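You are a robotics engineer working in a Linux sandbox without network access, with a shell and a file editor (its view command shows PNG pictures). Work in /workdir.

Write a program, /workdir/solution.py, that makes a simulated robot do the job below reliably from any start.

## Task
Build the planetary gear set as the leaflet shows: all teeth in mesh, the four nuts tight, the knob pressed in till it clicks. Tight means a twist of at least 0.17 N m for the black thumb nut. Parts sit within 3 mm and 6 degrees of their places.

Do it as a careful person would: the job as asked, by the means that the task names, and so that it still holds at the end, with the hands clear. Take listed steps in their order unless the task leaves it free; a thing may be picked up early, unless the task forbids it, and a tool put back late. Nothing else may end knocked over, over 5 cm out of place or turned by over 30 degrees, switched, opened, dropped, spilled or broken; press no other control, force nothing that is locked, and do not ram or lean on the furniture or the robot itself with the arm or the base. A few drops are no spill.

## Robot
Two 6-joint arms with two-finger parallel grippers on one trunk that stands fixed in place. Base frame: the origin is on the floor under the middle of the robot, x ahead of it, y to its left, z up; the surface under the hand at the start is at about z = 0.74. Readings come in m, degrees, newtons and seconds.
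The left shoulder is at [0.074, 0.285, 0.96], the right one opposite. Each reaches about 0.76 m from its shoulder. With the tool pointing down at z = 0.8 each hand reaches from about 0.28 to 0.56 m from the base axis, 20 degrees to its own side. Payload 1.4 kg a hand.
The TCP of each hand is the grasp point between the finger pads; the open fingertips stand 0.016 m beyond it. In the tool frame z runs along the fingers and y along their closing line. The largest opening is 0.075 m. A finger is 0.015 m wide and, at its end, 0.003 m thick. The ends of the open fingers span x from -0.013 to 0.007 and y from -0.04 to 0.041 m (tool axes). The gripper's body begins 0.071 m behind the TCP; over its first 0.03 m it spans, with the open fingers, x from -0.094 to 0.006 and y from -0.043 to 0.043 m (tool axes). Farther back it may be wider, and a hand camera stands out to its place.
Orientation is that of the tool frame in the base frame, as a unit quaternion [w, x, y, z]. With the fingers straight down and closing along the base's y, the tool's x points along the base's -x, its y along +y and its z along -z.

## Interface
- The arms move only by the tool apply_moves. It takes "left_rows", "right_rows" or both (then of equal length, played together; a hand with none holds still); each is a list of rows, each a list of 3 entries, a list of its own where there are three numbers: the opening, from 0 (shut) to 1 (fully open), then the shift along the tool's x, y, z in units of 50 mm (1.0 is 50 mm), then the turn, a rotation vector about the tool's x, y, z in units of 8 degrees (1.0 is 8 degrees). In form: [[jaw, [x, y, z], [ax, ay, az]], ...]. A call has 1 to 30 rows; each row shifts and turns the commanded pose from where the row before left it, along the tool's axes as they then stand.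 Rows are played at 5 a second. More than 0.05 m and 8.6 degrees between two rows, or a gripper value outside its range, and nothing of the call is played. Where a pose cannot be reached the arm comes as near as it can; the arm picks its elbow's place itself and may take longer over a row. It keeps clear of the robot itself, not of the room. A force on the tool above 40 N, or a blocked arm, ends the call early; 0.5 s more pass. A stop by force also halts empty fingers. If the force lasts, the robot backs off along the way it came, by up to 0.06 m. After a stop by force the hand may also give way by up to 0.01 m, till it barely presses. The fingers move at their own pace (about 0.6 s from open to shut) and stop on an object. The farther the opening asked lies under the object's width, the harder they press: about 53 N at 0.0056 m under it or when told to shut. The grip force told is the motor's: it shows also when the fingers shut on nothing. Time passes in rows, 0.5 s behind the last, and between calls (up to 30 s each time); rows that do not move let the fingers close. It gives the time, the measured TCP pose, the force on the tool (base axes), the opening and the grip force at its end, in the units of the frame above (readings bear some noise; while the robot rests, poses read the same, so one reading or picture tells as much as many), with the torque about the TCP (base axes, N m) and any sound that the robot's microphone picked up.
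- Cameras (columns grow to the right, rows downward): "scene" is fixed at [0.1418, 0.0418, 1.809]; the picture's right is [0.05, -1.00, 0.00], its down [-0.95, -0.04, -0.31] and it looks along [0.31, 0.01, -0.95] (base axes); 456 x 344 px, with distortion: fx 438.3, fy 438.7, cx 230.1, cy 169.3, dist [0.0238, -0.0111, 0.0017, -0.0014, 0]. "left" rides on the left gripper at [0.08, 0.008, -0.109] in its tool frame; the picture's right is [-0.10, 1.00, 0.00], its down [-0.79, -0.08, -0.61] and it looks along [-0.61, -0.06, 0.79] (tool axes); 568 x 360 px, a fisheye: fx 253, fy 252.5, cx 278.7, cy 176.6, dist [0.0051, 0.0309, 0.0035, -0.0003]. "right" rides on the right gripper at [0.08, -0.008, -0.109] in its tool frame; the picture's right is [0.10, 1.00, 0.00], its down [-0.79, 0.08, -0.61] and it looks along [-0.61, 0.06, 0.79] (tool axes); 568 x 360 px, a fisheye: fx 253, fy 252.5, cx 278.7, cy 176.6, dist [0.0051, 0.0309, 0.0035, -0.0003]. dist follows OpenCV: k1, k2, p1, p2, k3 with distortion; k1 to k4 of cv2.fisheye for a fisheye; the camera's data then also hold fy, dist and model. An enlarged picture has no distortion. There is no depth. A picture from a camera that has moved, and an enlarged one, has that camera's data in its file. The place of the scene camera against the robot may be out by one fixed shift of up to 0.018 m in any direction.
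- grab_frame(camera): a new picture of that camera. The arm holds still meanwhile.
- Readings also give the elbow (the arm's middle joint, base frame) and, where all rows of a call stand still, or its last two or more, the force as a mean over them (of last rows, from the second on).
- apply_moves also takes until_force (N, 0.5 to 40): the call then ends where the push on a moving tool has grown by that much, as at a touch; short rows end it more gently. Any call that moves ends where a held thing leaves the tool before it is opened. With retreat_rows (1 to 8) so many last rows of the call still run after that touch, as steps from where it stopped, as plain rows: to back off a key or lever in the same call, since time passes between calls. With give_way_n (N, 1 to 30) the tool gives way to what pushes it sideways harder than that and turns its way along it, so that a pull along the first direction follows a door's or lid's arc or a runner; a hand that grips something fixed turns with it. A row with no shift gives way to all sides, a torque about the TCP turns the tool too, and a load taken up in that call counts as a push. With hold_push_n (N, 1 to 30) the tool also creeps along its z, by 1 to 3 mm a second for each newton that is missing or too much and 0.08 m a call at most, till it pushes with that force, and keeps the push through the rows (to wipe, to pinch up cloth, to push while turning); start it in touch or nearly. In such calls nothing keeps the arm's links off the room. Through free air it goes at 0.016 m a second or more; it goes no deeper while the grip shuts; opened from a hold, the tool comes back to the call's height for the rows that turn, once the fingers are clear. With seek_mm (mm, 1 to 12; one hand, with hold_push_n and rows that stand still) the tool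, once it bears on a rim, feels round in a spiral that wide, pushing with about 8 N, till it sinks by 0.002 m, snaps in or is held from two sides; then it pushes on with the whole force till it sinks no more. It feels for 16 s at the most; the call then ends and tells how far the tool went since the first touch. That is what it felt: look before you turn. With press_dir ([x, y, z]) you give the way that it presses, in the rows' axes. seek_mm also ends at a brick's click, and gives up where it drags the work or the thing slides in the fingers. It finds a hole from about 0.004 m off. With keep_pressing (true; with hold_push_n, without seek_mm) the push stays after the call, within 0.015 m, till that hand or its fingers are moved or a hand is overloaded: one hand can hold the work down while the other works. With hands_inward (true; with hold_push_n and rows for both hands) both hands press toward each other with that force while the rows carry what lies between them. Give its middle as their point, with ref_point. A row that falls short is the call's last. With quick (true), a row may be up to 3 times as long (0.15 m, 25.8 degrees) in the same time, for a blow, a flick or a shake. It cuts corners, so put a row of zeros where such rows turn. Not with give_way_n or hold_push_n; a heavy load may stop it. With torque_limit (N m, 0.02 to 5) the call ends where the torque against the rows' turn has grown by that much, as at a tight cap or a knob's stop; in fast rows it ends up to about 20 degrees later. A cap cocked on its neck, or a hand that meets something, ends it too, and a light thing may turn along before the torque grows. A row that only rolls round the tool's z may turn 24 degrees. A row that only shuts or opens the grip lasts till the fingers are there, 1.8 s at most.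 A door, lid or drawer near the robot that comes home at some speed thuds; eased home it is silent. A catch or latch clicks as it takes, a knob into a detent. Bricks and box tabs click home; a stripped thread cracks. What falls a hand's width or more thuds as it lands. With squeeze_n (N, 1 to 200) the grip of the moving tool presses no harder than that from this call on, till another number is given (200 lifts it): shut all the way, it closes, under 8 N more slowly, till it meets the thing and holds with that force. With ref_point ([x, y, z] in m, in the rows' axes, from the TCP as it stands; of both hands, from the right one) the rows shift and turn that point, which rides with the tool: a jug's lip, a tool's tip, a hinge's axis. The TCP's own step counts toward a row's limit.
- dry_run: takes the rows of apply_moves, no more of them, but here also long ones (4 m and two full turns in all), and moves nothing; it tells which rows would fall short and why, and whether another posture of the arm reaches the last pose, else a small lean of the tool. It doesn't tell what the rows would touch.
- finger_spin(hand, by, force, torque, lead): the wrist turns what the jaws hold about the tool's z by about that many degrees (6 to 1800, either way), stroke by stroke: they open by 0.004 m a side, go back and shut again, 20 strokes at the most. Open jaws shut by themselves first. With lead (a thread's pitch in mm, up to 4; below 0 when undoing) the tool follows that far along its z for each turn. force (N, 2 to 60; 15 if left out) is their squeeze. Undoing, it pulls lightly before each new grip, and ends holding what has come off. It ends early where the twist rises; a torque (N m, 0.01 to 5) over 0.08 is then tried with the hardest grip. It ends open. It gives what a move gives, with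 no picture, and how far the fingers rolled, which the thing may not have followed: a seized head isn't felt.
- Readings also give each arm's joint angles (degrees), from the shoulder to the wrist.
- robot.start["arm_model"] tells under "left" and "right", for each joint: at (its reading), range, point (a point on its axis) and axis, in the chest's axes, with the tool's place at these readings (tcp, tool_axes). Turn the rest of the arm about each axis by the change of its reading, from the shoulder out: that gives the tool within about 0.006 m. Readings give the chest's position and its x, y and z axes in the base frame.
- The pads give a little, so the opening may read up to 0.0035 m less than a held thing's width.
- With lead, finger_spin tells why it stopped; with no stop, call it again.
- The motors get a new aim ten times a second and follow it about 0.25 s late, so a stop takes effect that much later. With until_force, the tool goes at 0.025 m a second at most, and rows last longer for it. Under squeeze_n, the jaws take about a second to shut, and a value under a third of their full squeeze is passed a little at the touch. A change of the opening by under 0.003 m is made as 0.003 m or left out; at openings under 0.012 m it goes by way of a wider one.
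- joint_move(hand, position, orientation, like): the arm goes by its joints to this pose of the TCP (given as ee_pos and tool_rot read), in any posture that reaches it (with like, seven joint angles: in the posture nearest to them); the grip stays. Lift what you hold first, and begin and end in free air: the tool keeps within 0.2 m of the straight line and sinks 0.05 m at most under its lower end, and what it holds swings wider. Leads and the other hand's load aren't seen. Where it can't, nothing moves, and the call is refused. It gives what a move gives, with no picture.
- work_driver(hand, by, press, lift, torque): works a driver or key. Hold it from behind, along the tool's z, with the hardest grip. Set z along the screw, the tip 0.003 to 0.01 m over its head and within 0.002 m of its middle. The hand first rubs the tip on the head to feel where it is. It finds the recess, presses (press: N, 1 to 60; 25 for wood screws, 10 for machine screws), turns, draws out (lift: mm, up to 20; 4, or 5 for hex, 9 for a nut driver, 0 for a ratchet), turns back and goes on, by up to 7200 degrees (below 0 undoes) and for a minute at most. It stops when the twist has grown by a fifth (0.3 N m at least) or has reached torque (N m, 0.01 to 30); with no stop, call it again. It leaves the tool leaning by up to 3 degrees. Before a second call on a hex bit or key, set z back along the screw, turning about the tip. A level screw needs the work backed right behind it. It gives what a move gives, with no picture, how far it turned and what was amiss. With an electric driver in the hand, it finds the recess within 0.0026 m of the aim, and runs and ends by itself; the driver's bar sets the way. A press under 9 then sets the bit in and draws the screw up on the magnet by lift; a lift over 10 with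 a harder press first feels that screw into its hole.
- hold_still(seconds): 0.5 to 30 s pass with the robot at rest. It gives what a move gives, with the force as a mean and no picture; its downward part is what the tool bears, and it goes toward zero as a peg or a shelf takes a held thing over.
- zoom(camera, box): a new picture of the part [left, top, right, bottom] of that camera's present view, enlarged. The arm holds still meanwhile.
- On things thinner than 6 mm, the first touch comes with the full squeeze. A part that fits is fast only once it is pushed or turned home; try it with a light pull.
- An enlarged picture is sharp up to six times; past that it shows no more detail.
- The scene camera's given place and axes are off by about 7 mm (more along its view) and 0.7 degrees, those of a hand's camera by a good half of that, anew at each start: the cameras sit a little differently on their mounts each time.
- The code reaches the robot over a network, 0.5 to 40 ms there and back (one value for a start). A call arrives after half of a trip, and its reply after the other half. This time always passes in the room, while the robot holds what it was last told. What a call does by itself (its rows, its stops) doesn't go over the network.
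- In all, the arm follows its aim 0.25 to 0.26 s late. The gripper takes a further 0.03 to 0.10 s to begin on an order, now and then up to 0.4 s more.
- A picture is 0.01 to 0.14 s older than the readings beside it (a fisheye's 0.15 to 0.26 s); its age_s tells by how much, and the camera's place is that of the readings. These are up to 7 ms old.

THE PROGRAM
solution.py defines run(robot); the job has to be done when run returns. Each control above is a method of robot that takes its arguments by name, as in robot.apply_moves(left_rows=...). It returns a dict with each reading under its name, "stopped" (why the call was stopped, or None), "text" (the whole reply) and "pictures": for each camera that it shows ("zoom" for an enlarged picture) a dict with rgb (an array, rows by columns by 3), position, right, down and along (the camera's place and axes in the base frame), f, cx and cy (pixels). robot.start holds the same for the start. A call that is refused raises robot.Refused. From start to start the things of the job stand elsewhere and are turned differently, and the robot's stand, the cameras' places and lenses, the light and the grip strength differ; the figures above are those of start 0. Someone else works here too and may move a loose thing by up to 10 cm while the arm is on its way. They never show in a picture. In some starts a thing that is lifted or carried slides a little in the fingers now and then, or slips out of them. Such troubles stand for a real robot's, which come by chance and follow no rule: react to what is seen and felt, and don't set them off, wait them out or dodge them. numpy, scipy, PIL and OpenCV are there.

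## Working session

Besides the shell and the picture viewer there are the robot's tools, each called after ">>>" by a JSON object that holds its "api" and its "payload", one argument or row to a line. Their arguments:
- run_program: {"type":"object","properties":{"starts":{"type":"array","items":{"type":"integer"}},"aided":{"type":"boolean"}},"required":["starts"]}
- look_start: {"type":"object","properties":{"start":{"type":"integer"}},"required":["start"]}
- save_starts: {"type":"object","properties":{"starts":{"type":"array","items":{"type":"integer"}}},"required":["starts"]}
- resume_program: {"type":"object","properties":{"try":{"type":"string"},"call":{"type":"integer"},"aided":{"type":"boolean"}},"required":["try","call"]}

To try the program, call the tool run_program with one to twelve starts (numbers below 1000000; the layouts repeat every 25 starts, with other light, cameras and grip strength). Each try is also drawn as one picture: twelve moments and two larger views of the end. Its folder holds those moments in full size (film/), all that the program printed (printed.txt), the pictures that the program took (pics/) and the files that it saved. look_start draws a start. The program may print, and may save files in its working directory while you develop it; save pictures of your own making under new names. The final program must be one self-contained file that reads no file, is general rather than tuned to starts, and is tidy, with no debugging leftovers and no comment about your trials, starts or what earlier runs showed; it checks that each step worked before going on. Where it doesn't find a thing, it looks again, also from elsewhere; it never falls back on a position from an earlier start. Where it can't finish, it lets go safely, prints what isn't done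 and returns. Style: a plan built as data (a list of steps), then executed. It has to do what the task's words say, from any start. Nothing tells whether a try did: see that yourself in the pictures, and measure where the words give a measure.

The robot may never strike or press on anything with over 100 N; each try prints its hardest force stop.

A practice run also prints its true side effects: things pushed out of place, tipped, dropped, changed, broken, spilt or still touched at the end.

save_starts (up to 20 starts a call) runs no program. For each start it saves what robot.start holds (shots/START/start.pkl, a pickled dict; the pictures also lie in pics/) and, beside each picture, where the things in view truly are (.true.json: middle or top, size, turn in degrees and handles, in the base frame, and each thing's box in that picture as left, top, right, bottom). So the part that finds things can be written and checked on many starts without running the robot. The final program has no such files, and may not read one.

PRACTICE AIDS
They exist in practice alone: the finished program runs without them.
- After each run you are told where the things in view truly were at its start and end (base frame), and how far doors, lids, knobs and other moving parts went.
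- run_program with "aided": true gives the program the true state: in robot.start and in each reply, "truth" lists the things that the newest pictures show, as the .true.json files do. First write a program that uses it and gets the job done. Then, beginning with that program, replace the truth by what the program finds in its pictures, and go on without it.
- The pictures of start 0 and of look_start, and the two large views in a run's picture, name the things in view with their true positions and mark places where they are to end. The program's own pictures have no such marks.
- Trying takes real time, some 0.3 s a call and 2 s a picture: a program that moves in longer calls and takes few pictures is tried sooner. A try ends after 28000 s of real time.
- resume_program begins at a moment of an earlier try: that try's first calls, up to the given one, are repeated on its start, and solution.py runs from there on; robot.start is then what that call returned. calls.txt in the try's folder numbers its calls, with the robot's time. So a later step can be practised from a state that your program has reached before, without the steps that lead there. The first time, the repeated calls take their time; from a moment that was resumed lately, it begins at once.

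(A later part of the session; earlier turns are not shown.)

```bash
cd /workdir && cat src/70_builder* && cat src/90_run* && cat exp/e4.py
```

```text
# ---------------------------------------------------------------- the plan

@dataclass(frozen=True, eq=False)
class Step:
    """One part of the leaflet, with its spot on the base. The heights, in mm, are those of its underside: where it
    meets something on the way down, where it rests when put in, and where it is home once it is finished."""
    shape: Shape
    spot: np.ndarray
    gates: tuple
    rest: float
    home: float
    finish: str = ""


CENTRE = np.zeros(3)
PLAN = [Step(RING, CENTRE, (PLATE + 3,), PLATE, PLATE),
        *(Step(BUSHING, stud, (STUD_TOP,), PLATE, PLATE) for stud in STUDS),
        *(Step(PLANET, stud, (STUD_TOP, PLATE + 26, PLATE + 16), PLATE, PLATE) for stud in STUDS),
        Step(SUN, CENTRE, (PLATE + 12,), PLATE, PLATE),
        Step(BRIDGE, CENTRE, (STUD_TOP,), PLATE + 26, PLATE + 26),
        *(Step(NUT, stud, (STUD_TOP,), STUD_TOP - 1.55, PLATE + 36, "tighten") for stud in STUDS),
        Step(KNOB, CENTRE, (PLATE + 36, PLATE + 26), PLATE + 17, PLATE + 14, "press")]


# ---------------------------------------------------------------- the work

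AXES = np.r_[np.eye(3), -np.eye(3)]
SPARE_SPOTS = [(0.3, 0.18), (0.33, 0.23), (0.26, 0.2), (0.33, 0.3), (0.32, 0.38)]
NUDGES = np.vstack([np.zeros((2, 2)), circle(1.9, 6)[[0, 3, 1, 4, 2, 5]]]) * MM
WIGGLES = {PLANET: (-4, 4, -9, 9, -15, 15), SUN: (-4, 4, -9, 9, -15, 15), BRIDGE: (-2, 2, -3, 3), KNOB: (-5, 5, -5, 5)}
STANDING = {PLANET: (0, 25, 50), SUN: (0, 25, 50), NUT: (0, 20), KNOB: ()}
LYING = {KNOB: (73, 95), RING: (), BRIDGE: ()}
MOST_LEAN = {NUT: 7.5, BUSHING: 22.5, KNOB: 90}
PITCH, CATCH_TURN, TIGHT, MOST_PUSH, TRIES = 1.25, 45, 0.33, 32, 10
WORK_X = 0.3
SURVEY = {"left": [(0.39, 0.2, 0), (0.47, 0.22, 18), (0.47, 0.44, 18), (0.39, 0.48, 0)],
          "right": [(0.39, -0.08, 0), (0.47, -0.12, 18), (0.47, -0.32, 18), (0.39, -0.33, 0)]}
NEAR_SURVEY = {"left": [(0.27, 0.42, -15), (0.27, 0.24, -15), (0.27, 0.1, -15), (0.42, 0.1, 10)],
               "right": [(0.27, -0.42, -15), (0.27, -0.24, -15), (0.27, -0.1, -15), (0.45, -0.45, 10)]}


class Trouble(Exception):
    """A step did not work out; it is worth another try."""


class Builder:
    def __init__(self, robot):
        self.robot, self.bench = robot, Bench()
        self.arms = [Arm(robot, side) for side in SHOULDERS]
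        self.sightings, self.stand, self.work_y = [], 0, 0.0
        self.taken, self.in_doubt, self.setbacks = None, False, 0

    # ---- moving

    def park(self, arm):
        rest = aimed([0.27, 0.4 * arm.sign, 0.96])
        if norm(arm.tool[:3, 3] - rest[:3, 3]) > 0.04:
            travel(arm, rest, self.bench.relief(), 0)

    def go(self, arm, target, without=None):
        """Travels to a pose, with the other hand out of the way."""
        if target is None:
            raise Trouble("no pose within reach")
        for other in self.arms:
            if other is not arm:
                self.park(other)
        if not travel(arm, target, self.bench.relief(without)):
            self.check_grip(arm)
            raise Trouble("the arm was stopped on its way")

    def nearer_arm(self, point):
        return min(self.arms, key=lambda arm: norm(point - SHOULDERS[arm.side]))

    def overlook(self, arm, x, y, lean):
        """A wide picture from high above the table."""
        arm.opening = FULL_OPENING
        self.go(arm, aimed([x, y, 0.93], heading(np.array([x, y, 0]) - SHOULDERS[arm.side]) / 2, lean * DEG))
        return arm.glance()

    # ---- the base, and calibration by it

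    def check_camera(self, arm):
        for shift in (0.0, 0.05, -0.05):
            view = self.overlook(arm, 0.3 + shift, arm.sign * (0.24 + shift), -5)
            arm.gains = arm.gains * white_balance(view)
            if arm.find_fingers(arm.zoom(carry(arm.tool, [[0, 0.05, 0.016], [0, -0.05, 0.016], [0, 0, -0.03]]), 1.15)):
                return
        raise Trouble("the fingers were not made out")

    def rim_in(self, arm, view):
        votes, middle = Plan(view, TABLE + 0.013, arm.fingers()).rim()
        if votes > 0.21:
            self.bench.base = pose(np.eye(3) if self.bench.base is None else self.bench.base[:3, :3], [*middle[:2], TABLE])
        return votes > 0.21

    def find_base(self):
        spots = [(0.43, 0.14, 10), (0.43, -0.05, 10), (0.34, 0.1, 0), (0.34, -0.1, 0), (0.47, 0.28, 18), (0.47, -0.2, 18)]
        for spot in spots:
            arm = self.nearer_arm(np.array(spot))
            if self.rim_in(arm, self.overlook(arm, *spot)):
                return
        raise Trouble("the base was not found")

    def base_view(self, arm):
        return arm.zoom(carry(self.bench.base, np.c_[circle(0.1, 8), np.full(8, 0.02)]), 1.0)

    def sight_base(self, arm, level=True, extra=()):
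        """Measures the base from where the hand is; extra lists more parts on it. Returns the picture, or None if that failed."""
        bench, view = self.bench, self.base_view(arm)
        if view is None:
            return None
        guess = pose(rz(spin(bench.base)), [*bench.base[:2, 3], TABLE]) if level else bench.base
        model = BASE.carrying([(step.shape, frame) for step, frame in bench.built.items() if step.shape in (BUSHING, BRIDGE)])
        others = [(step.shape, guess @ frame) for step, frame in bench.built.items() if step.shape not in (BUSHING, BRIDGE)]
        others += [(shape, guess @ frame) for shape, frame in extra] + arm.in_view()
        options = dict(shift=np.array([20, 20, 1 if level else 20]) * MM, turn=np.array([0.25, 0.25, 5] if level else [4, 4, 4]) * DEG)
        fit = fit_shape([view], model, guess, others, (3, 2, 1.3, 0.8), **options)
        if fit.score < 0.53 or not level:
            starts = [shifted(guess, offset) for offset in [np.zeros(3), *np.c_[circle(0.014, 4), np.zeros(4)]]]
            rough = max((fit_shape([view], model, start, others, (14, 9, 5, 3), **options) for start in starts), key=Fit.merit)
            rough = fit_spins([view], model, rough.frame, others, reaches=(2.4, 1.5), **options)
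            fit = max(fit, fit_shape([view], model, rough.frame, others, (1.5, 1, 0.8), **options), key=Fit.merit)
        keep("base", view, [(BASE, fit.frame)] + [(a, fit.frame @ b) for a, b in model.riders] + others, fit.score)  #dev
        note("  base", fit.score, gap6(difference(fit.frame, guess)))  #dev
        if fit.score < (0.33 if level and norm(difference(fit.frame, guess)[:3]) < 4 * MM else 0.45):
            return None
        bench.base = fit.frame @ pose(rz(-np.round(wrap(spin(fit.frame) - spin(guess)) / BASE.period) * BASE.period))
        return view

    def need_base(self, arm):
        if not self.sight_base(arm):
            raise Trouble("the base is not where it was")

    def calibrate_arm(self, arm, looks, distance):
        """Sights the base from several sides and solves for the arm's and the camera's errors."""
        arm.opening, count = FULL_OPENING, 0
        for aside, lean in looks:
            target = viewpoint(arm, self.bench.base[:3, 3] + UP * 0.015, (0.025, 0, distance), self.bench, aside * DEG * arm.sign, lean * DEG)
            if target is None:
                continue
            self.go(arm, target)
            if view := self.sight_base(arm, False) or self.rim_in(arm, arm.glance()) and self.sight_base(arm, False):
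                seen = inverse(view.frame) @ self.bench.base
                self.sightings.append((arm, view.angles, seen, self.stand))
                misses = calibrate(self.arms, self.sightings)
                self.bench.base = arm.tool_at(view.angles) @ arm.mount @ seen
                count += 1
        if count < 2:
            raise Trouble("the base could not be measured")
        return misses

    def pull_base(self, spots, way):
        """Draws the base by the leading one of these studs, as much of the way as the arm can follow."""
        def measure(arm, thing):
            self.need_base(arm)
            thing.frame = bench.base @ pose(position=spot)

        bench = self.bench
        spot = max(spots, key=lambda stud: way @ bench.base[:3, :3] @ stud)
        stud = Thing(STUD, bench.base @ pose(position=spot), failures=self.setbacks)
        ends = [(8 * (1 - share), shifted(bench.base, way * share + 0.032 * unit(way))) for share in (1, 0.9, 0.8, 0.65, 0.5)]
        grasp = choose_grasp(self.arms, stud, HOLDS[STUD], [Purpose("pull", 0, ends, 0.05, 45, False)], bench, BASE)
        if grasp is None:
            raise Trouble("the base is out of reach")
        arm, end = grasp.arm, best_placing(grasp.arm, grasp.grip, grasp.hold.width * MM, grasp.purpose, bench.relief(BASE))[1]
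        self.take_hold(stud, grasp, measure)
        start, way, arm.held = arm.tool, (end - stud.frame)[:3, 3] * [1, 1, 0], None
        arm.glide(shifted(start, way), pace=0.012, push=4.5 * unit(way), rest=1)
        bench.base = shifted(bench.base, (arm.tool - start)[:3, 3] * [1, 1, 0])
        self.stand += 1
        self.let_go(arm, grasp.opening, 0.05)

    def draw_near(self):
        """As long as the base has a bare stud, draws it out from between the mats and then to where both hands reach it."""
        spots = [step.spot for step in PLAN if step.shape is BUSHING and step not in self.bench.built]
        for _ in range(4):
            x, y = self.bench.base[:2, 3] - [WORK_X, self.work_y]
            if not spots or abs(x) < 0.025 and abs(y) < 0.035:
                break
            self.pull_base(spots, np.array([-x, -y if x < 0.025 else np.clip(-y, -0.015, 0.015), 0]))
            self.calibrate_arm(self.nearer_arm(self.bench.base[:3, 3] + [0, 0.05, 0]), [(0, 0), (-50, 20)], 0.12)
            note("pulled", self.bench.base[:3, 3] / MM, spin(self.bench.base) / DEG)  #dev

    def prepare(self):
        """Gets to know the cameras, the arms and the table, and brings the base within easy reach."""
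        for arm in self.arms:
            self.park(arm)
        for arm in self.arms:
            self.check_camera(arm)
        self.find_base()
        self.stand += 1
        first = self.nearer_arm(self.bench.base[:3, 3])
        for arm in sorted(self.arms, key=lambda arm: arm is not first):
            self.calibrate_arm(arm, [(0, 10), (-35, 25), (35, 0)], 0.15)
        if not self.bench.surveyed:
            self.work_y = float(self.bench.base[1, 3] - np.clip(self.bench.base[1, 3], -0.12, 0.12))
        self.survey(SURVEY)
        self.draw_near()
        self.calibrate_arm(self.arms[0], [(0, 35), (50, 10), (20, -20)], 0.12)
        misses = self.calibrate_arm(self.arms[1], [(0, 0), (-50, 20), (0, 35), (50, 10), (20, -20)], 0.12)
        note("calibrated", gap6(np.sqrt((misses ** 2).mean(0))))  #dev
        self.bench.loose, self.bench.leads = [], []
        self.survey(SURVEY)
        for knob in self.bench.parts(KNOB):
            self.examine(knob)

    # ---- finding parts

    def wanted(self):
        return [step.shape for step in PLAN if step not in self.bench.built]

    def survey(self, spots):
        views = [(self.overlook(arm, *spot), arm.fingers()) for arm in self.arms for spot in spots[arm.side]]
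        if not self.bench.surveyed:
            self.bench.note_furniture(views)
        self.bench.note_parts(views, self.wanted())

    def close_look(self, arm, shape, frame, is_known):
        """An enlarged picture of the place where a loose part should be, with the best fit there, and whether that is good."""
        middle = carry(frame, shape.middle)
        if (view := arm.zoom(middle + AXES * (shape.size / 2 + 16 * MM), 1.0)) is None:
            return None, Fit(frame), False
        fit = locate(view, shape, frame, is_known, self.bench.floors(middle), self.bench.assembly() + arm.in_view())
        fit.frame = nearest_twin(shape, levelled(shape, fit.frame), frame)
        keep(shape.name, view, [(shape, fit.frame)], fit.score)  #dev
        note("  seen", shape.name, fit.score, "tilt", tilt(fit.frame) / DEG, carry(fit.frame, shape.middle) / MM, "moved", (carry(fit.frame, shape.middle) - middle) / MM)  #dev
        return view, fit, fit.score > (0.56 if shape is NUT else 0.48)

    def measure(self, arm, thing):
        """Measures a loose part from where the hand is. True if it is there."""
        _, fit, is_good = self.close_look(arm, thing.shape, thing.frame, thing.measured)
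        if fit.score > 0.4 and norm(carry(fit.frame, thing.shape.middle) - thing.middle) > 0.014:
            _, fit, is_good = self.close_look(arm, thing.shape, fit.frame, True)
        if is_good:
            thing.frame, thing.measured = fit.frame, True
        return is_good

    def examine(self, thing):
        """Takes a close look at a loose part. If it is not there, forgets it and notes what is around instead."""
        bench, arm, views = self.bench, self.nearer_arm(thing.middle), []
        spot = (0.02, 0, 0.11) if thing.shape.size > 0.08 else (0, 0, 0.07)
        for aside in (0, 40 * DEG * arm.sign):
            arm.opening = FULL_OPENING
            if (target := viewpoint(arm, thing.middle, spot, bench, aside)) is not None:
                self.go(arm, target)
                if self.measure(arm, thing):
                    bench.loose = [other for other in bench.loose if other is thing or norm((other.middle - thing.middle)[:2]) > 9 * MM]
                    return True
                views.append((arm.glance(), arm.fingers()))
        bench.forget(thing)
        bench.note_parts(views, [thing.shape] * self.wanted().count(thing.shape))
        return False

    def find(self, shape):
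        """A measured loose part of this kind. After some false leads, or with none, the table is surveyed anew."""
        bench = self.bench
        for spots in (None, SURVEY, NEAR_SURVEY):
            if spots:
                bench.loose = [thing for thing in bench.loose if not (thing.is_doubtful and thing.shape is shape)]
                self.survey(spots)
            for doubt in (1.5, 1.5, 3, 9):
                things = sorted(bench.parts(shape), key=lambda thing: (thing.failures + doubt * thing.is_doubtful, thing.middle[0] - 0.1 * thing.votes))
                if things and self.examine(things[0]):
                    return things[0]
        self.in_doubt = True
        raise Trouble(f"no {shape.name} was found")

    # ---- taking and letting go

    def take_hold(self, thing, grasp, measure):
        """Closes the fingers on a part, after a last look from just above it."""
        arm, hold = grasp.arm, grasp.hold
        lift = max(0.02, 10 * MM - self.bench.relief().room(carry(thing.frame @ grasp.grip, hand_skin(hold.width * MM)), 3 * MM))
        arm.opening = grasp.opening
        self.go(arm, shifted(thing.frame @ grasp.grip, UP * lift))
        measure(arm, thing)
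        tool, leeway = thing.frame @ grasp.grip, 1.6 if hold is BY_ITS_ENDS else 1
        arm.play(arm.line(shifted(tool, UP * lift * 0.7), 0.005) + arm.line(tool, 0.002), 1)
        if arm.settle(tool, UP * 0.01, 1.5 * MM * leeway) > 3 * MM * leeway:
            self.let_go(arm, grasp.opening, lift)
< truncated lines 281-499 >
...before - (2 if stuck else 15):
                ways, stuck = ways[stuck:], True
        return self.height(arm) <= level

    def catch_thread(self, arm, step, seat):
        """Turns a nut on the tip of its stud. True if it then withstands a light pull."""
        arm.play(arm.line(self.hand_for(arm, seat, step.rest), 0.001)
                 + arm.line(self.hand_for(arm, seat, step.rest - 0.5), 0.0002, (0, 0, -1.5))
                 + arm.line(self.hand_for(arm, seat, step.rest - 0.5, -CATCH_TURN), 0.025, (0, 0, -1.5)), 1)
        low = self.height(arm)
        note("  turned on", low, gap6(difference(arm.tool @ arm.held.frame, seat)), arm.force, arm.twist)  #dev
        arm.glide(self.hand_for(arm, seat, low + 2, -CATCH_TURN), pace=0.001, push=(0, 0, 3), rest=1)
        self.check_grip(arm)
        note("  pulled", self.height(arm), arm.force)  #dev
        return self.height(arm) < low + 2.5

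    def lower(self, arm, step, seat):
        """Takes the held part through its gates, pecking around where it stops on one. True once it is through."""
        wiggles = WIGGLES.get(step.shape, ())
        for gate in step.gates:
            for count, nudge in enumerate(NUDGES):
                aim = shifted(seat, [*nudge, 0])
                if count:
                    arm.glide(self.hand_for(arm, aim, gate + 4), pace=0.02)
                    arm.settle(self.hand_for(arm, aim, gate + 3), arm.held.frame[:3, 3], 1 * MM, 2)
                if self.catch_thread(arm, step, aim) if step.shape is NUT else self.sink(arm, aim, max(gate - 4.5, step.rest + 1.5), wiggles):
                    break
            else:
                return False
            seat = aim
        if step.shape is not NUT and self.sink(arm, seat, step.rest + 4, wiggles):
            self.sink(arm, seat, step.rest + 1.5, wiggles[:2])
        return True

    def inspect(self, arm, step, frame):
        """Looks for a part over its spot, and notes how the gears stand. Returns its frame on the base, if it is seen."""
        bench = self.bench
        if not (wide := self.sight_base(arm, extra=[(step.shape, frame)])):
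            return None
        guess, others = bench.base @ frame, bench.assembly(step) + [arm.fingers()]
        view, play = arm.zoom(carry(guess, step.shape.points), 1.6), 1.5 if step.shape is RING else 0.4
        starts = [shifted(guess, UP * (level * MM - frame[2, 3])) for level in np.arange(step.home, step.gates[0] + 3, 4)]
        options = dict(shift=np.array([play, play, 10]) * MM, turn=np.array([2, 2, 20]) * DEG)
        fit = max((fit_shape([view], step.shape, start, others, (3, 2, 1), **options) for start in starts), key=Fit.merit)
        if step.shape not in (BUSHING, BRIDGE):
            fit = fit_spins([view], step.shape, fit.frame, others, reaches=(2, 1, 0.6), **options)
        keep("placed", view, [(step.shape, fit.frame)], fit.score)  #dev
        note(" placed", fit.score, gap6(difference(inverse(bench.base) @ fit.frame, frame)))  #dev
        for other in [other for other in bench.built if other.shape in (RING, PLANET) and step.shape is PLANET]:
            around = bench.assembly(other) + [(step.shape, fit.frame), arm.fingers()]
            gear = fit_spins([wide], other.shape, bench.base @ bench.built[other], around, reaches=(2, 1, 0.7), shift=0.7 * MM, turn=np.array([0.3, 0.3, 20]) * DEG)
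            note("  gear", gear.score, gap6(difference(inverse(bench.base) @ gear.frame, bench.built[other])))  #dev
            if gear.score > 0.4:
                self.note_built(other, inverse(bench.base) @ gear.frame, other.home)
        return inverse(bench.base) @ fit.frame if fit.score > 0.33 else None

    def note_built(self, step, found, level):
        self.bench.built[step] = pose(rz(spin(found)), [*(found[:2, 3] if step.shape is RING else step.spot[:2]), level * MM])

    def review(self, step, frame, arm=None):
        """Inspects a part's spot from where that hand is, then from other sides, until the part is seen."""
        found = self.inspect(arm, step, frame) if arm else None
        for aside, lean in ((0, 0), (45, 10), (-45, 10)):
            if found is None:
                point = carry(self.bench.base @ frame, step.shape.middle)
                arm = self.nearer_arm(point)
                arm.opening = FULL_OPENING
                self.go(arm, viewpoint(arm, point, (0.02, 0, 0.08), self.bench, aside * DEG, lean * DEG))
                found = self.inspect(arm, step, frame)
        return found

    def accept(self, step, found):
        """Notes a part that was seen over its spot: as built if it is down, else as one to be taken again."""
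        if found is not None and found[2, 3] < (step.rest + 4) * MM:
            self.note_built(step, found, step.rest)
        elif found is not None:
            self.bench.loose.append(Thing(step.shape, self.bench.base @ found, 9, True, -1))
        return step in self.bench.built

    def fit_part(self, step):
        arm, self.in_doubt = self.fetch(step), True
        for other in self.arms:
            other.heard = ""
        for _ in range(2):
            seat, opening = self.line_up(arm, step)
            if self.lower(arm, step, seat) or self.is_threaded(step, arm.tool @ arm.held.frame):
                break
        else:
            raise Trouble(f"the {step.shape.name} does not go in")
        frame = pose(rz(spin(inverse(self.bench.base) @ arm.tool @ arm.held.frame)), step.spot + UP * step.rest * MM)
        self.let_go(arm, opening, 0.05)
        arm.set_opening(FULL_OPENING, 3)
        if (found := self.review(step, frame, arm)) is None:
            self.bench.loose.append(Thing(step.shape, self.bench.base @ pose(position=step.spot + UP * (step.rest + 20) * MM), 9, failures=-1))
        if not self.accept(step, found):
            raise Trouble(f"the {step.shape.name} is not in its place")

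    # ---- tightening and pressing

    def firm_up(self, arm):
        """Turns on by a few degrees at a time until the wrist bears the wanted twist. True if it came to that."""
        for _ in range(10):
            arm.glide(turned(arm.goal, rz(-3 * DEG), carry(arm.goal, [-1 * MM, 0, 0])), pace=0.008, rest=2)
            note("  firm", arm.twist, (arm.command - arm.motors)[5] / DEG, gap6(np.r_[0, 0, 0, arm.angles[3:]])[5], arm.heard)  #dev
            if arm.twist > TIGHT:
                return True
        return False

    def tighten(self, step):
        """Runs a nut down its stud stroke by stroke, the last part slowly, and makes it tight."""
        def hand(turn, level):
            return aimed(carry(bench.base, step.spot + UP * (level + 21) * MM), turn) @ pose(position=[1 * MM, 0, 0])

        def swing_of(arm):
            turns = heading(hand(0, 0)[:3, 3] - SHOULDERS[arm.side]) + np.arange(110, -111, -5) * DEG
            return [turn for turn in turns if arm.strain(hand(turn, step.rest)) < np.inf and abs(arm.solve(hand(turn, step.home))[5]) < 101 * DEG]

        bench, opening = self.bench, (HOLDS[NUT].width + 11) * MM
        arm = max(self.arms, key=lambda arm: min(len(swing_of(arm)), 30) - norm(arm.tool[:3, 3] - hand(0, 0)[:3, 3]))
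        turns, level, arm.opening = swing_of(arm), bench.built[step][2, 3] / MM, opening
        if len(turns) < 8:
            raise Trouble("the nut is out of reach")
        self.go(arm, hand(turns[0], level + 22))
        self.need_base(arm)
        arm.glide(hand(turns[0], level), pace=0.002, rest=1)
        arm.settle(hand(turns[0], level), UP * 0.01, 2 * MM, 2)
        while level > step.home - 1.2 * PITCH:
            arm.set_opening(0)
            if abs(arm.width / MM - HOLDS[NUT].width) > 4:
                raise Trouble("the nut was not gripped")
            stroke = [(turns[0], level)]
            while (left := stroke[-1][0] - turns[-1]) > DEG:
                turn = min(left, (23 if stroke[-1][1] > step.home + 0.5 * PITCH else 6) * DEG)
                stroke.append((stroke[-1][0] - turn, stroke[-1][1] - PITCH * turn / (2 * np.pi)))
            free = arm.play([arm.lead(arm.solve(hand(turn, max(low, step.home)))) for turn, low in stroke[1:]], quick=True, torque_limit=0.25)
            note("  stroke", level, (turns[0] - heading(-arm.tool[:3, 0])) / DEG % 360, arm.twist, arm.force, arm.width / MM, arm.reply["stopped"], arm.heard)  #dev
            tight = not free and self.firm_up(arm)
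            turn = turns[0] - (turns[0] - heading(-arm.tool[:3, 0]) + 0.5) % (2 * np.pi) + 0.5
            level -= PITCH * max(turns[0] - turn, 30 * DEG) / (2 * np.pi)
            self.note_built(step, bench.built[step], max(level, step.home))
            if tight:
                self.let_go(arm, opening, 0.05)
                return self.confirm(arm, step)
            arm.set_opening(opening)
            arm.play([arm.lead(arm.solve(hand(back, max(level, step.home)))) for back in np.linspace(turn, turns[0], 10)[1:]], quick=True)
        raise Trouble("the nut does not get tight")

    def press(self, step):
        """Presses the middle of the knob with the shut fingertips, harder and harder, until it clicks."""
        def hand(level):
            top = carry(self.bench.base, step.spot + UP * (level * MM + KNOB.height)) + [*1.5 * NUDGES[self.setbacks % len(NUDGES)], 0]
            return aimed(top, heading(top - SHOULDERS[arm.side]), 8 * DEG) @ pose(position=[-2.5 * MM, 0, -16 * MM])

        def bear(*forces):
            return arm.play([arm.lead(arm.solve(hand(step.home)), (0, 0, -force)) for force in np.linspace(*forces, 7)[1:]], 2)

        def clicked():
            return any("snap" in other.heard or "click" in other.heard for other in self.arms)

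        arm, force = self.nearer_arm(self.bench.base[:3, 3]), 0
        arm.opening = FULL_OPENING
        self.go(arm, hand(step.rest + 22))
        self.need_base(arm)
        arm.set_opening(0)
        arm.settle(hand(step.rest + 7), UP * 16 * MM, 1 * MM)
        arm.glide(hand(step.home), pace=0.0015)
        while force < MOST_PUSH and not clicked() and bear(force, force + 4):
            force += 4
            note("  press", force, gap6(difference(arm.tool, hand(step.home), UP * 16 * MM)), arm.force, arm.heard)  #dev
        if arm.in_step:
            bear(force, 0)
        self.let_go(arm, 0, 0.05)
        if not clicked():
            raise Trouble("the knob has not clicked")
        self.confirm(arm, step)

    def confirm(self, arm, step):
        """Sees that a finished part is home."""
        arm.set_opening(FULL_OPENING, 3)
        found = self.review(step, pose(self.bench.built[step][:3, :3], step.spot + UP * step.home * MM), arm)
        if found is None or found[2, 3] > (step.home + 4) * MM:
            raise Trouble(f"the {step.shape.name} is not home")
        self.note_built(step, found, step.home)

    # ---- the whole job

    def free_hands(self):
        """Sets down what the hands hold, notes where they lost something, and lifts them clear."""
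        for arm in self.arms:
            if arm.held and arm.has_lost():
                point = carry(arm.tool @ arm.held.frame, arm.held.shape.middle)
                self.bench.loose.append(Thing(arm.held.shape, pose(position=[*point[:2], self.bench.floors(point)[-1]]), 9, failures=-1))
                arm.held, self.in_doubt = None, True
            if arm.held:
                self.put_down(arm, self.spare_places(self.taken))
            elif arm.tool[2, 3] < TABLE + 0.13:
                self.let_go(arm, min(max(arm.opening, arm.width + 8 * MM), FULL_OPENING), 0.04)

    def audit(self, step):
        """Looks anew whether a step's part is on the base. True if it is seen there, down or not."""
        if any(thing.measured and self.bench.floors(thing.middle)[0] > TABLE + 0.01 for thing in self.bench.parts(step.shape)):
            return True
        known = self.bench.built.pop(step, None)
        found = self.review(step, self.places(step)[0] if known is None else known)
        if self.accept(step, found) and known is not None:
            self.bench.built[step] = known
        return found is not None

    def recover(self, step):
        """After a mishap, finds out anew where the base is and what is on it."""
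        self.free_hands()
        if not self.in_doubt:
            return
        arm = self.nearer_arm(self.bench.base[:3, 3])
        arm.opening = FULL_OPENING
        self.go(arm, viewpoint(arm, self.bench.base[:3, 3] + UP * 0.015, (0.025, 0, 0.12), self.bench))
        if not self.sight_base(arm):
            self.find_base()
            self.stand += 1
            self.calibrate_arm(self.nearer_arm(self.bench.base[:3, 3]), [(0, 10), (-35, 25), (35, 0)], 0.15)
        self.draw_near()
        if not self.audit(step) and step.shape is PLANET:
            self.audit(next(other for other in PLAN if other.shape is BUSHING and other.spot is step.spot))
        self.in_doubt = False

    def do(self, step):
        """Carries out a step, and before it any earlier one that has come undone."""
        for due in PLAN[:PLAN.index(step) + 1]:
            if due not in self.bench.built:
                note("STEP", PLAN.index(due), due.shape.name)  #dev
                self.fit_part(due)
                if due.finish: checkpoint(self)  #dev
        if step.finish:
            self.in_doubt = True
            getattr(self, step.finish)(step)
        self.in_doubt = False

    def persist(self, action, remedy, *arguments):
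        """Tries an action again and again, with the remedy in between. True once it has worked."""
        for attempt in range(TRIES):
            self.setbacks = attempt
            try:
                if attempt:
                    remedy(*arguments)
                action(*arguments)
                return True
            except (Trouble, self.robot.Refused) as trouble:
                print(f"Trying again, as {trouble}.")
                note("TROUBLE", trouble, true_state())  #dev
        return False

    def withdraw(self):
        self.free_hands()
        for arm in self.arms:
            self.park(arm)

    def build(self, plan):
        """Works through the plan, and returns the steps that are not done."""
        left = list(plan)
        if self.bench.built or self.persist(self.prepare, self.free_hands):
            checkpoint(self)  #dev
            while left and self.persist(self.do, self.recover, left[0]):
                left.pop(0)
                checkpoint(self)  #dev
        self.persist(self.withdraw, self.free_hands)
        return left


def run(robot):
    left = Builder(robot).build(PLAN)
    print("Not done: " + ", ".join(step.shape.name for step in left) if left else "The gear set is built.")
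RESUME = None
SKIP_TIGHTEN = False
def experiment(robot):
    if SKIP_TIGHTEN: Builder.tighten = lambda self, step: None
    b = restore(*RESUME) if RESUME else Builder(robot)
    left = b.build([s for s in PLAN if s not in b.bench.built or s.finish and b.bench.built[s][2, 3] > (s.home + 0.1) * MM])
    print("left", [s.shape.name for s in left])
```

```bash
cd /workdir && sed -n 278,502p src/70_builder.py
```

```text
        arm.play(arm.line(shifted(tool, UP * lift * 0.7), 0.005) + arm.line(tool, 0.002), 1)
        if arm.settle(tool, UP * 0.01, 1.5 * MM * leeway) > 3 * MM * leeway:
            self.let_go(arm, grasp.opening, lift)
            raise Trouble(f"the hand did not get to the {thing.shape.name}")
        in_hand = inverse(arm.tool) @ thing.frame
        arm.set_opening(0)
        note("  grip", gap6(difference(tool, arm.tool)), "width", arm.width / MM)  #dev
        if abs(arm.width / MM - hold.width + 0.5) > 2.5:
            self.let_go(arm, grasp.opening, lift)
            raise Trouble(f"the {thing.shape.name} was not gripped")
        axis, centre = in_hand[:3, 2], carry(in_hand, grasp.centre)
        in_hand = turned(in_hand, swing(axis, unit(axis * ([0, 1, 0] if hold is BY_ITS_ENDS else [1, 0, 1]))), centre)
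        arm.held = Thing(thing.shape, shifted(in_hand, [0, -centre[1], 0]), hold=hold)

    def let_go(self, arm, opening, lift):
        arm.relax()
        arm.set_opening(opening, 2)
        arm.held = None
        arm.glide(shifted(arm.goal, UP * lift), pace=0.01)

    def still_there(self, arm, thing):
        """Measures a part once more from just above. Where the bin hides it, or after many tries, the measure from before may stand."""
        view, fit, is_good = self.close_look(arm, thing.shape, thing.frame, True)
        change = difference(fit.frame, thing.frame, thing.shape.middle)
        if is_good and norm(change[:3]) < 16 * MM and norm(change[3:]) < 10 * DEG:
            thing.frame = fit.frame
        elif is_good or view and thing.failures < 4 and is_bin(view.sample(view.project(thing.skin()[None, ::20]), 1)).mean() < 0.15:
            raise Trouble(f"the {thing.shape.name} is not where it was")

    def check_grip(self, arm):
        if arm.held and arm.has_lost():
            raise Trouble(f"the {arm.held.shape.name} has left the fingers")

    def sight_held(self, arm):
        """Measures how the part sits in the fingers. True if it was made out."""
        self.check_grip(arm)
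        shape, guess = arm.held.shape, arm.tool @ arm.held.frame
        view, others = arm.zoom(carry(guess, shape.points), 1.4), self.bench.assembly() + [arm.fingers()]
        guess = view.frame @ inverse(arm.mount) @ arm.held.frame
        fit, free = (fit_shape([view], shape, guess, others, (3, 2, 1, 0.6), 2 * MM, np.array([play, play, 3]) * DEG) for play in (0.3, 4))
        note("  held tight", fit.score, "free", free.score, gap6(np.kron(np.eye(2), arm.tool[:3, :3].T) @ difference(free.frame, fit.frame)))  #dev
        if free.score > fit.score + 0.04:
            fit = free
        if fit.score < 0.55:
            starts = [turned(guess, rot(arm.tool[:3, 1] * angle * DEG), carry(arm.tool, UP * 0.01)) for angle in (-24, -12, 0, 12, 24)]
            fit = max([fit] + [fit_spins([view], shape, start, others, reaches=(7, 5, 3, 2, 1, 0.6), shift=6 * MM) for start in starts], key=Fit.merit)
        keep("held", view, [(shape, fit.frame)], fit.score)  #dev
        note("  held", fit.score, gap6(np.kron(np.eye(2), arm.tool[:3, :3].T) @ difference(fit.frame, guess, shape.middle)))  #dev
        if fit.score > 0.4:
            arm.held.frame = arm.mount @ inverse(view.frame) @ fit.frame
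        return fit.score > 0.4

    def spare_points(self, thing):
        """Bare spots of the table for a part, each with a cost that varies after setbacks."""
        relief, radius, dice = self.bench.relief(thing), thing.shape.size / 2, np.random.default_rng(self.setbacks)
        points = [np.array([x - max(radius - 0.025, 0), y * side, TABLE]) for (x, y), side in product(SPARE_SPOTS, (1, -1))]
        return [(2 * norm(point - thing.middle) + dice.uniform(0, min(self.setbacks, 3)), point)
                for point in points if relief.room(point[None], round(radius + 0.025, 2)) > -MM]

    def spare_places(self, thing):
        """How a part can be set down on the bare table for a better grip: so that it comes to stand, or on its side."""
        def targets(slants):
            for (cost, point), turn, slant in product(points, np.arange(0, 360, 20), slants):
                frame = pose(rz(turn * DEG) @ ry(slant * DEG))
                frame = resting(shape, shifted(frame, point - carry(frame, shape.middle)), TABLE + 2.5 * MM)
                yield cost + (slant - slants[0]) / 12 + (2 * righting_cost(self.arms, shape, frame, relief) if slant > 60 else 0), frame

        shape, relief, points = thing.shape, self.bench.relief(thing), self.spare_points(thing)
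        return [Purpose(name, cost, list(targets(slants)), wrist_up=True)
                for name, cost, slants in (("stand", 4, STANDING.get(shape, (0,))), ("lay", 10, LYING.get(shape, (90,)))) if slants]

    def last_resort(self, arm):
        """Setting the held part down from straight above, however it sits in the fingers."""
        height = max(carry(arm.held.frame, arm.held.shape.points)[:, 2].max(), 16 * MM) + 3 * MM
        return Purpose("leave", 30, [(cost, aimed(point + UP * height, turn * DEG) @ arm.held.frame)
                                     for (cost, point), turn in product(self.spare_points(self.taken), range(-90, 91, 30))])

    def put_down(self, arm, purposes):
        """Sets the held part on the table."""
        for lift in (0.03, 0.012):
            self.check_grip(arm)
            options = [(purpose.cost, *best_placing(arm, inverse(arm.held.frame), arm.width, purpose, self.bench.relief()))
                       for purpose in [*purposes, self.last_resort(arm)]]
            *_, target, opening = min(options, key=lambda option: option[0] + option[1])
            self.go(arm, None if target is None else shifted(target, UP * lift) @ inverse(arm.held.frame))
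            self.sight_held(arm)
        arm.glide(shifted(target, -UP * 4.5 * MM) @ inverse(arm.held.frame), pace=0.002, rest=1)
        frame = resting(arm.held.shape, arm.tool @ arm.held.frame, TABLE)
        note("  put", arm.held.shape.name, frame[:3, 3] / MM, "tilt", tilt(frame) / DEG, "lean", 180 - tilt(arm.tool) / DEG, arm.force)  #dev
        self.bench.loose.append(Thing(arm.held.shape, frame, 9, True, self.taken.failures - 1))
        self.let_go(arm, opening, 0.03)

    def best_grasp(self, thing, step):
        """How to take a part: for a step if it can be held that way, else to set it down again. None if there is no way."""
        usual, relief = HOLDS[thing.shape], self.bench.relief(thing)
        holds = [usual, replace(usual, attitudes=ASKEW), *MAKESHIFTS.get(thing.shape, ())]
        if thing.shape is BUSHING:
            ways = thing.frame, overturned(BUSHING, thing.frame)
            thing.frame = min(ways, key=lambda frame: (tilt(frame) > 120 * DEG, righting_cost(self.arms, BUSHING, frame, relief)))
            if tilt(thing.frame) > 60 * DEG:
                beside_a_mat = thing.middle[0] > 0.36 and thing.failures % 2 == 0
                holds.insert(0 if beside_a_mat else 1, BY_ITS_ENDS)
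        seats = [self.fitting(step, thing.frame)] if step else []
        spares = [] if step and self.is_threaded(step, thing.frame) else self.spare_places(thing)
        grasps = (choose_grasp(self.arms, thing, hold, seats * (hold.centres == usual.centres) + spares, self.bench, thing) for hold in holds)
        return next(filter(None, grasps), None)

    def pick_up(self, thing, step=None):
        """Takes a part. Returns the grasp, or None if there is none."""
        grasp = self.best_grasp(thing, step)
        thing.failures += 1
        if grasp:
            arm, self.taken = grasp.arm, thing
            note(" grasp", thing.shape.name, arm.side, grasp.purpose.name, "lean", 180 - tilt(thing.frame @ grasp.grip) / DEG, "in part", 180 - tilt(grasp.grip) / DEG, "roll", np.arcsin(grasp.grip[2, 1]) / DEG, "open", grasp.opening / MM)  #dev
            self.take_hold(thing, grasp, self.still_there)
            self.bench.loose.remove(thing)
            if not (step and self.is_threaded(step, thing.frame)):
                arm.glide(shifted(arm.goal, UP * 0.025), pace=0.008)
            self.check_grip(arm)
        return grasp

    def make_room(self, thing):
        """Sets aside a neighbour of a part that cannot be got at."""
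        near = [other for other in self.bench.loose if other is not thing and norm(other.middle - thing.middle) < 0.11]
        for other in sorted(near, key=lambda other: norm(other.middle - thing.middle + [0.03, 0, 0])):
            if other in self.bench.loose and self.examine(other) and (grasp := self.pick_up(other)):
                return self.put_down(grasp.arm, [grasp.purpose])
        raise Trouble(f"the {thing.shape.name} cannot be got at")

    def fetch(self, step):
        """Takes a part for this step, setting it down for a new grip where need be. Returns the arm that has it."""
        for _ in range(7):
            thing = self.find(step.shape)
            grasp = self.pick_up(thing, step)
            if grasp and grasp.purpose.name == "fit":
                return grasp.arm
            if grasp:
                self.put_down(grasp.arm, [grasp.purpose])
            elif thing.failures > 1:
                self.make_room(thing)
        raise Trouble(f"there is no good grip on the {step.shape.name}")

    # ---- fitting parts

    def meshing_turn(self, step):
        """The turn on the base at which a gear's teeth fall into the gaps of those that are there."""
        built = [(other.shape, frame) for other, frame in self.bench.built.items()]
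        if step.shape is PLANET:
            ring, way = self.bench.built[PLAN[0]], heading(step.spot)
            return way + 3 * wrap(spin(ring) - way, RING.period) + ring[:3, 3] @ flat(way + np.pi / 2) / (18 * MM)
        turns = np.array([2 * heading(frame[:3, 3]) - spin(frame) for shape, frame in built if shape is PLANET]) + SUN.period / 2
        return np.angle(np.exp(12j * turns).sum()) / 12

    def places(self, step):
        """The frames on the base in which a step's part may rest."""
        if step.shape in (PLANET, SUN):
            turns = self.meshing_turn(step) + np.arange(12) * step.shape.period
        else:
            turns = np.arange(45, 405, 90 if step.shape is BRIDGE else 15) * DEG
        return [pose(rz(turn), step.spot + UP * step.rest * MM) for turn in turns]

    def is_threaded(self, step, frame):
        """Whether a part is well past its first gate."""
        local = inverse(self.bench.base) @ frame
        return norm((local[:3, 3] - step.spot)[:2]) < 5 * MM and local[2, 3] < (step.gates[0] - 4) * MM and tilt(local) < 12 * DEG

    def fitting(self, step, frame):
        """The seats for a part that is now in this pose; once it is threaded on, only the nearest."""
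        seats = [(0, self.bench.base @ place) for place in self.places(step)]
        if self.is_threaded(step, frame):
            seat = min((seat for _, seat in seats), key=lambda seat: norm(difference(seat, frame)[3:]))
            return Purpose("fit", 0, [(0, shifted(seat, (frame - seat)[:3, 3] * [1, 1, 0]))], 0.02, 15, False)
        return Purpose("fit", 0, seats, (step.gates[0] - step.rest + 8) * MM, MOST_LEAN.get(step.shape, 15), step.shape is not BRIDGE)

    def line_up(self, arm, step):
        """Brings the held part just above its first gate, by sight. Returns its pose at rest, and the opening to let go with."""
        purpose = self.fitting(step, arm.tool @ arm.held.frame)
        if self.is_threaded(step, arm.tool @ arm.held.frame):
            return purpose.targets[0][1], arm.width + 11 * MM
        _, seat, opening = best_placing(arm, shifted(inverse(arm.held.frame), UP * 2 * MM), arm.held.hold.width * MM, purpose, self.bench.relief())
        if seat is None:
            raise Trouble(f"the {step.shape.name} sits badly in the fingers")
        place, above = inverse(self.bench.base) @ seat, pose(position=UP * (purpose.lift - 4 * MM))
        self.go(arm, shifted(seat @ above, UP * 4 * MM) @ inverse(arm.held.frame))
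        if not self.sight_held(arm):
            raise Trouble(f"the {step.shape.name} is not seen in the fingers")
        if 180 - tilt(arm.held.frame) / DEG > purpose.most_lean + 12:
            raise Trouble(f"the {step.shape.name} has turned in the fingers")
        for attempt in range(5):
            self.check_grip(arm)
            if not self.sight_base(arm) and step.shape is not KNOB:
                raise Trouble("the base is not where it was")
            seat = self.bench.base @ place
            if step.shape not in (PLANET, SUN, BRIDGE):
                seat = seat @ pose(rz(spin(inverse(seat) @ arm.tool @ arm.held.frame)))
            miss = difference(seat @ above, arm.tool @ arm.held.frame)
            note(" miss", gap6(miss), true_miss(arm, step))  #dev
            if norm(miss[:2]) < (1.3 + 0.3 * attempt) * MM and norm(miss[3:]) < (1.2 + 0.3 * attempt) * DEG:
                return seat, opening
            arm.settle(seat @ above @ inverse(arm.held.frame), arm.held.frame[:3, 3], 1 * MM)
        raise Trouble(f"the {step.shape.name} could not be lined up")

    def height(self, arm):
        """How many mm the held part is above the underside of the base."""
        return (arm.tool @ arm.held.frame - self.bench.base)[2, 3] / MM

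    def hand_for(self, arm, seat, level, turn=0):
        """The tool's pose with the held part straight above its seat, at a height in mm and turned by some degrees."""
        return shifted(seat @ pose(rz(turn * DEG)), UP * (self.bench.base[2, 3] + level * MM - seat[2, 3])) @ inverse(arm.held.frame)

    def sink(self, arm, seat, level, wiggles):
        """Lets the held part down to a height, with a few newtons, small turns and nudges where it sticks. True if it got there."""
        ways, stuck = [(0, NUDGES[0]), *zip(wiggles, NUDGES[1:])], False
        aim = seat
        while ways and (before := self.height(arm)) > level:
            (turn, nudge), (stride, push) = ways[0], (3, 3) if stuck else (20, 0)
            arm.glide(self.hand_for(arm, shifted(aim, [*nudge, 0]), max(level - 3.5, before - stride), turn), pace=0.003 if turn else 0.0013, push=-UP * push, rest=1)
            self.check_grip(arm)
            note("  sink", level, "turn", turn, "at", self.height(arm), gap6(difference(arm.tool @ arm.held.frame, seat))[[0, 1, 3, 4, 5]], arm.force)  #dev
            if not turn:
                aim = shifted(seat, np.clip((aim - seat - 0.5 * (arm.tool @ arm.held.frame - seat))[:3, 3], -2 * MM, 2 * MM) * [1, 1, 0])
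            if self.height(arm) > before - (2 if stuck else 15):
                ways, stuck = ways[stuck:], True
        return self.height(arm) <= level
```

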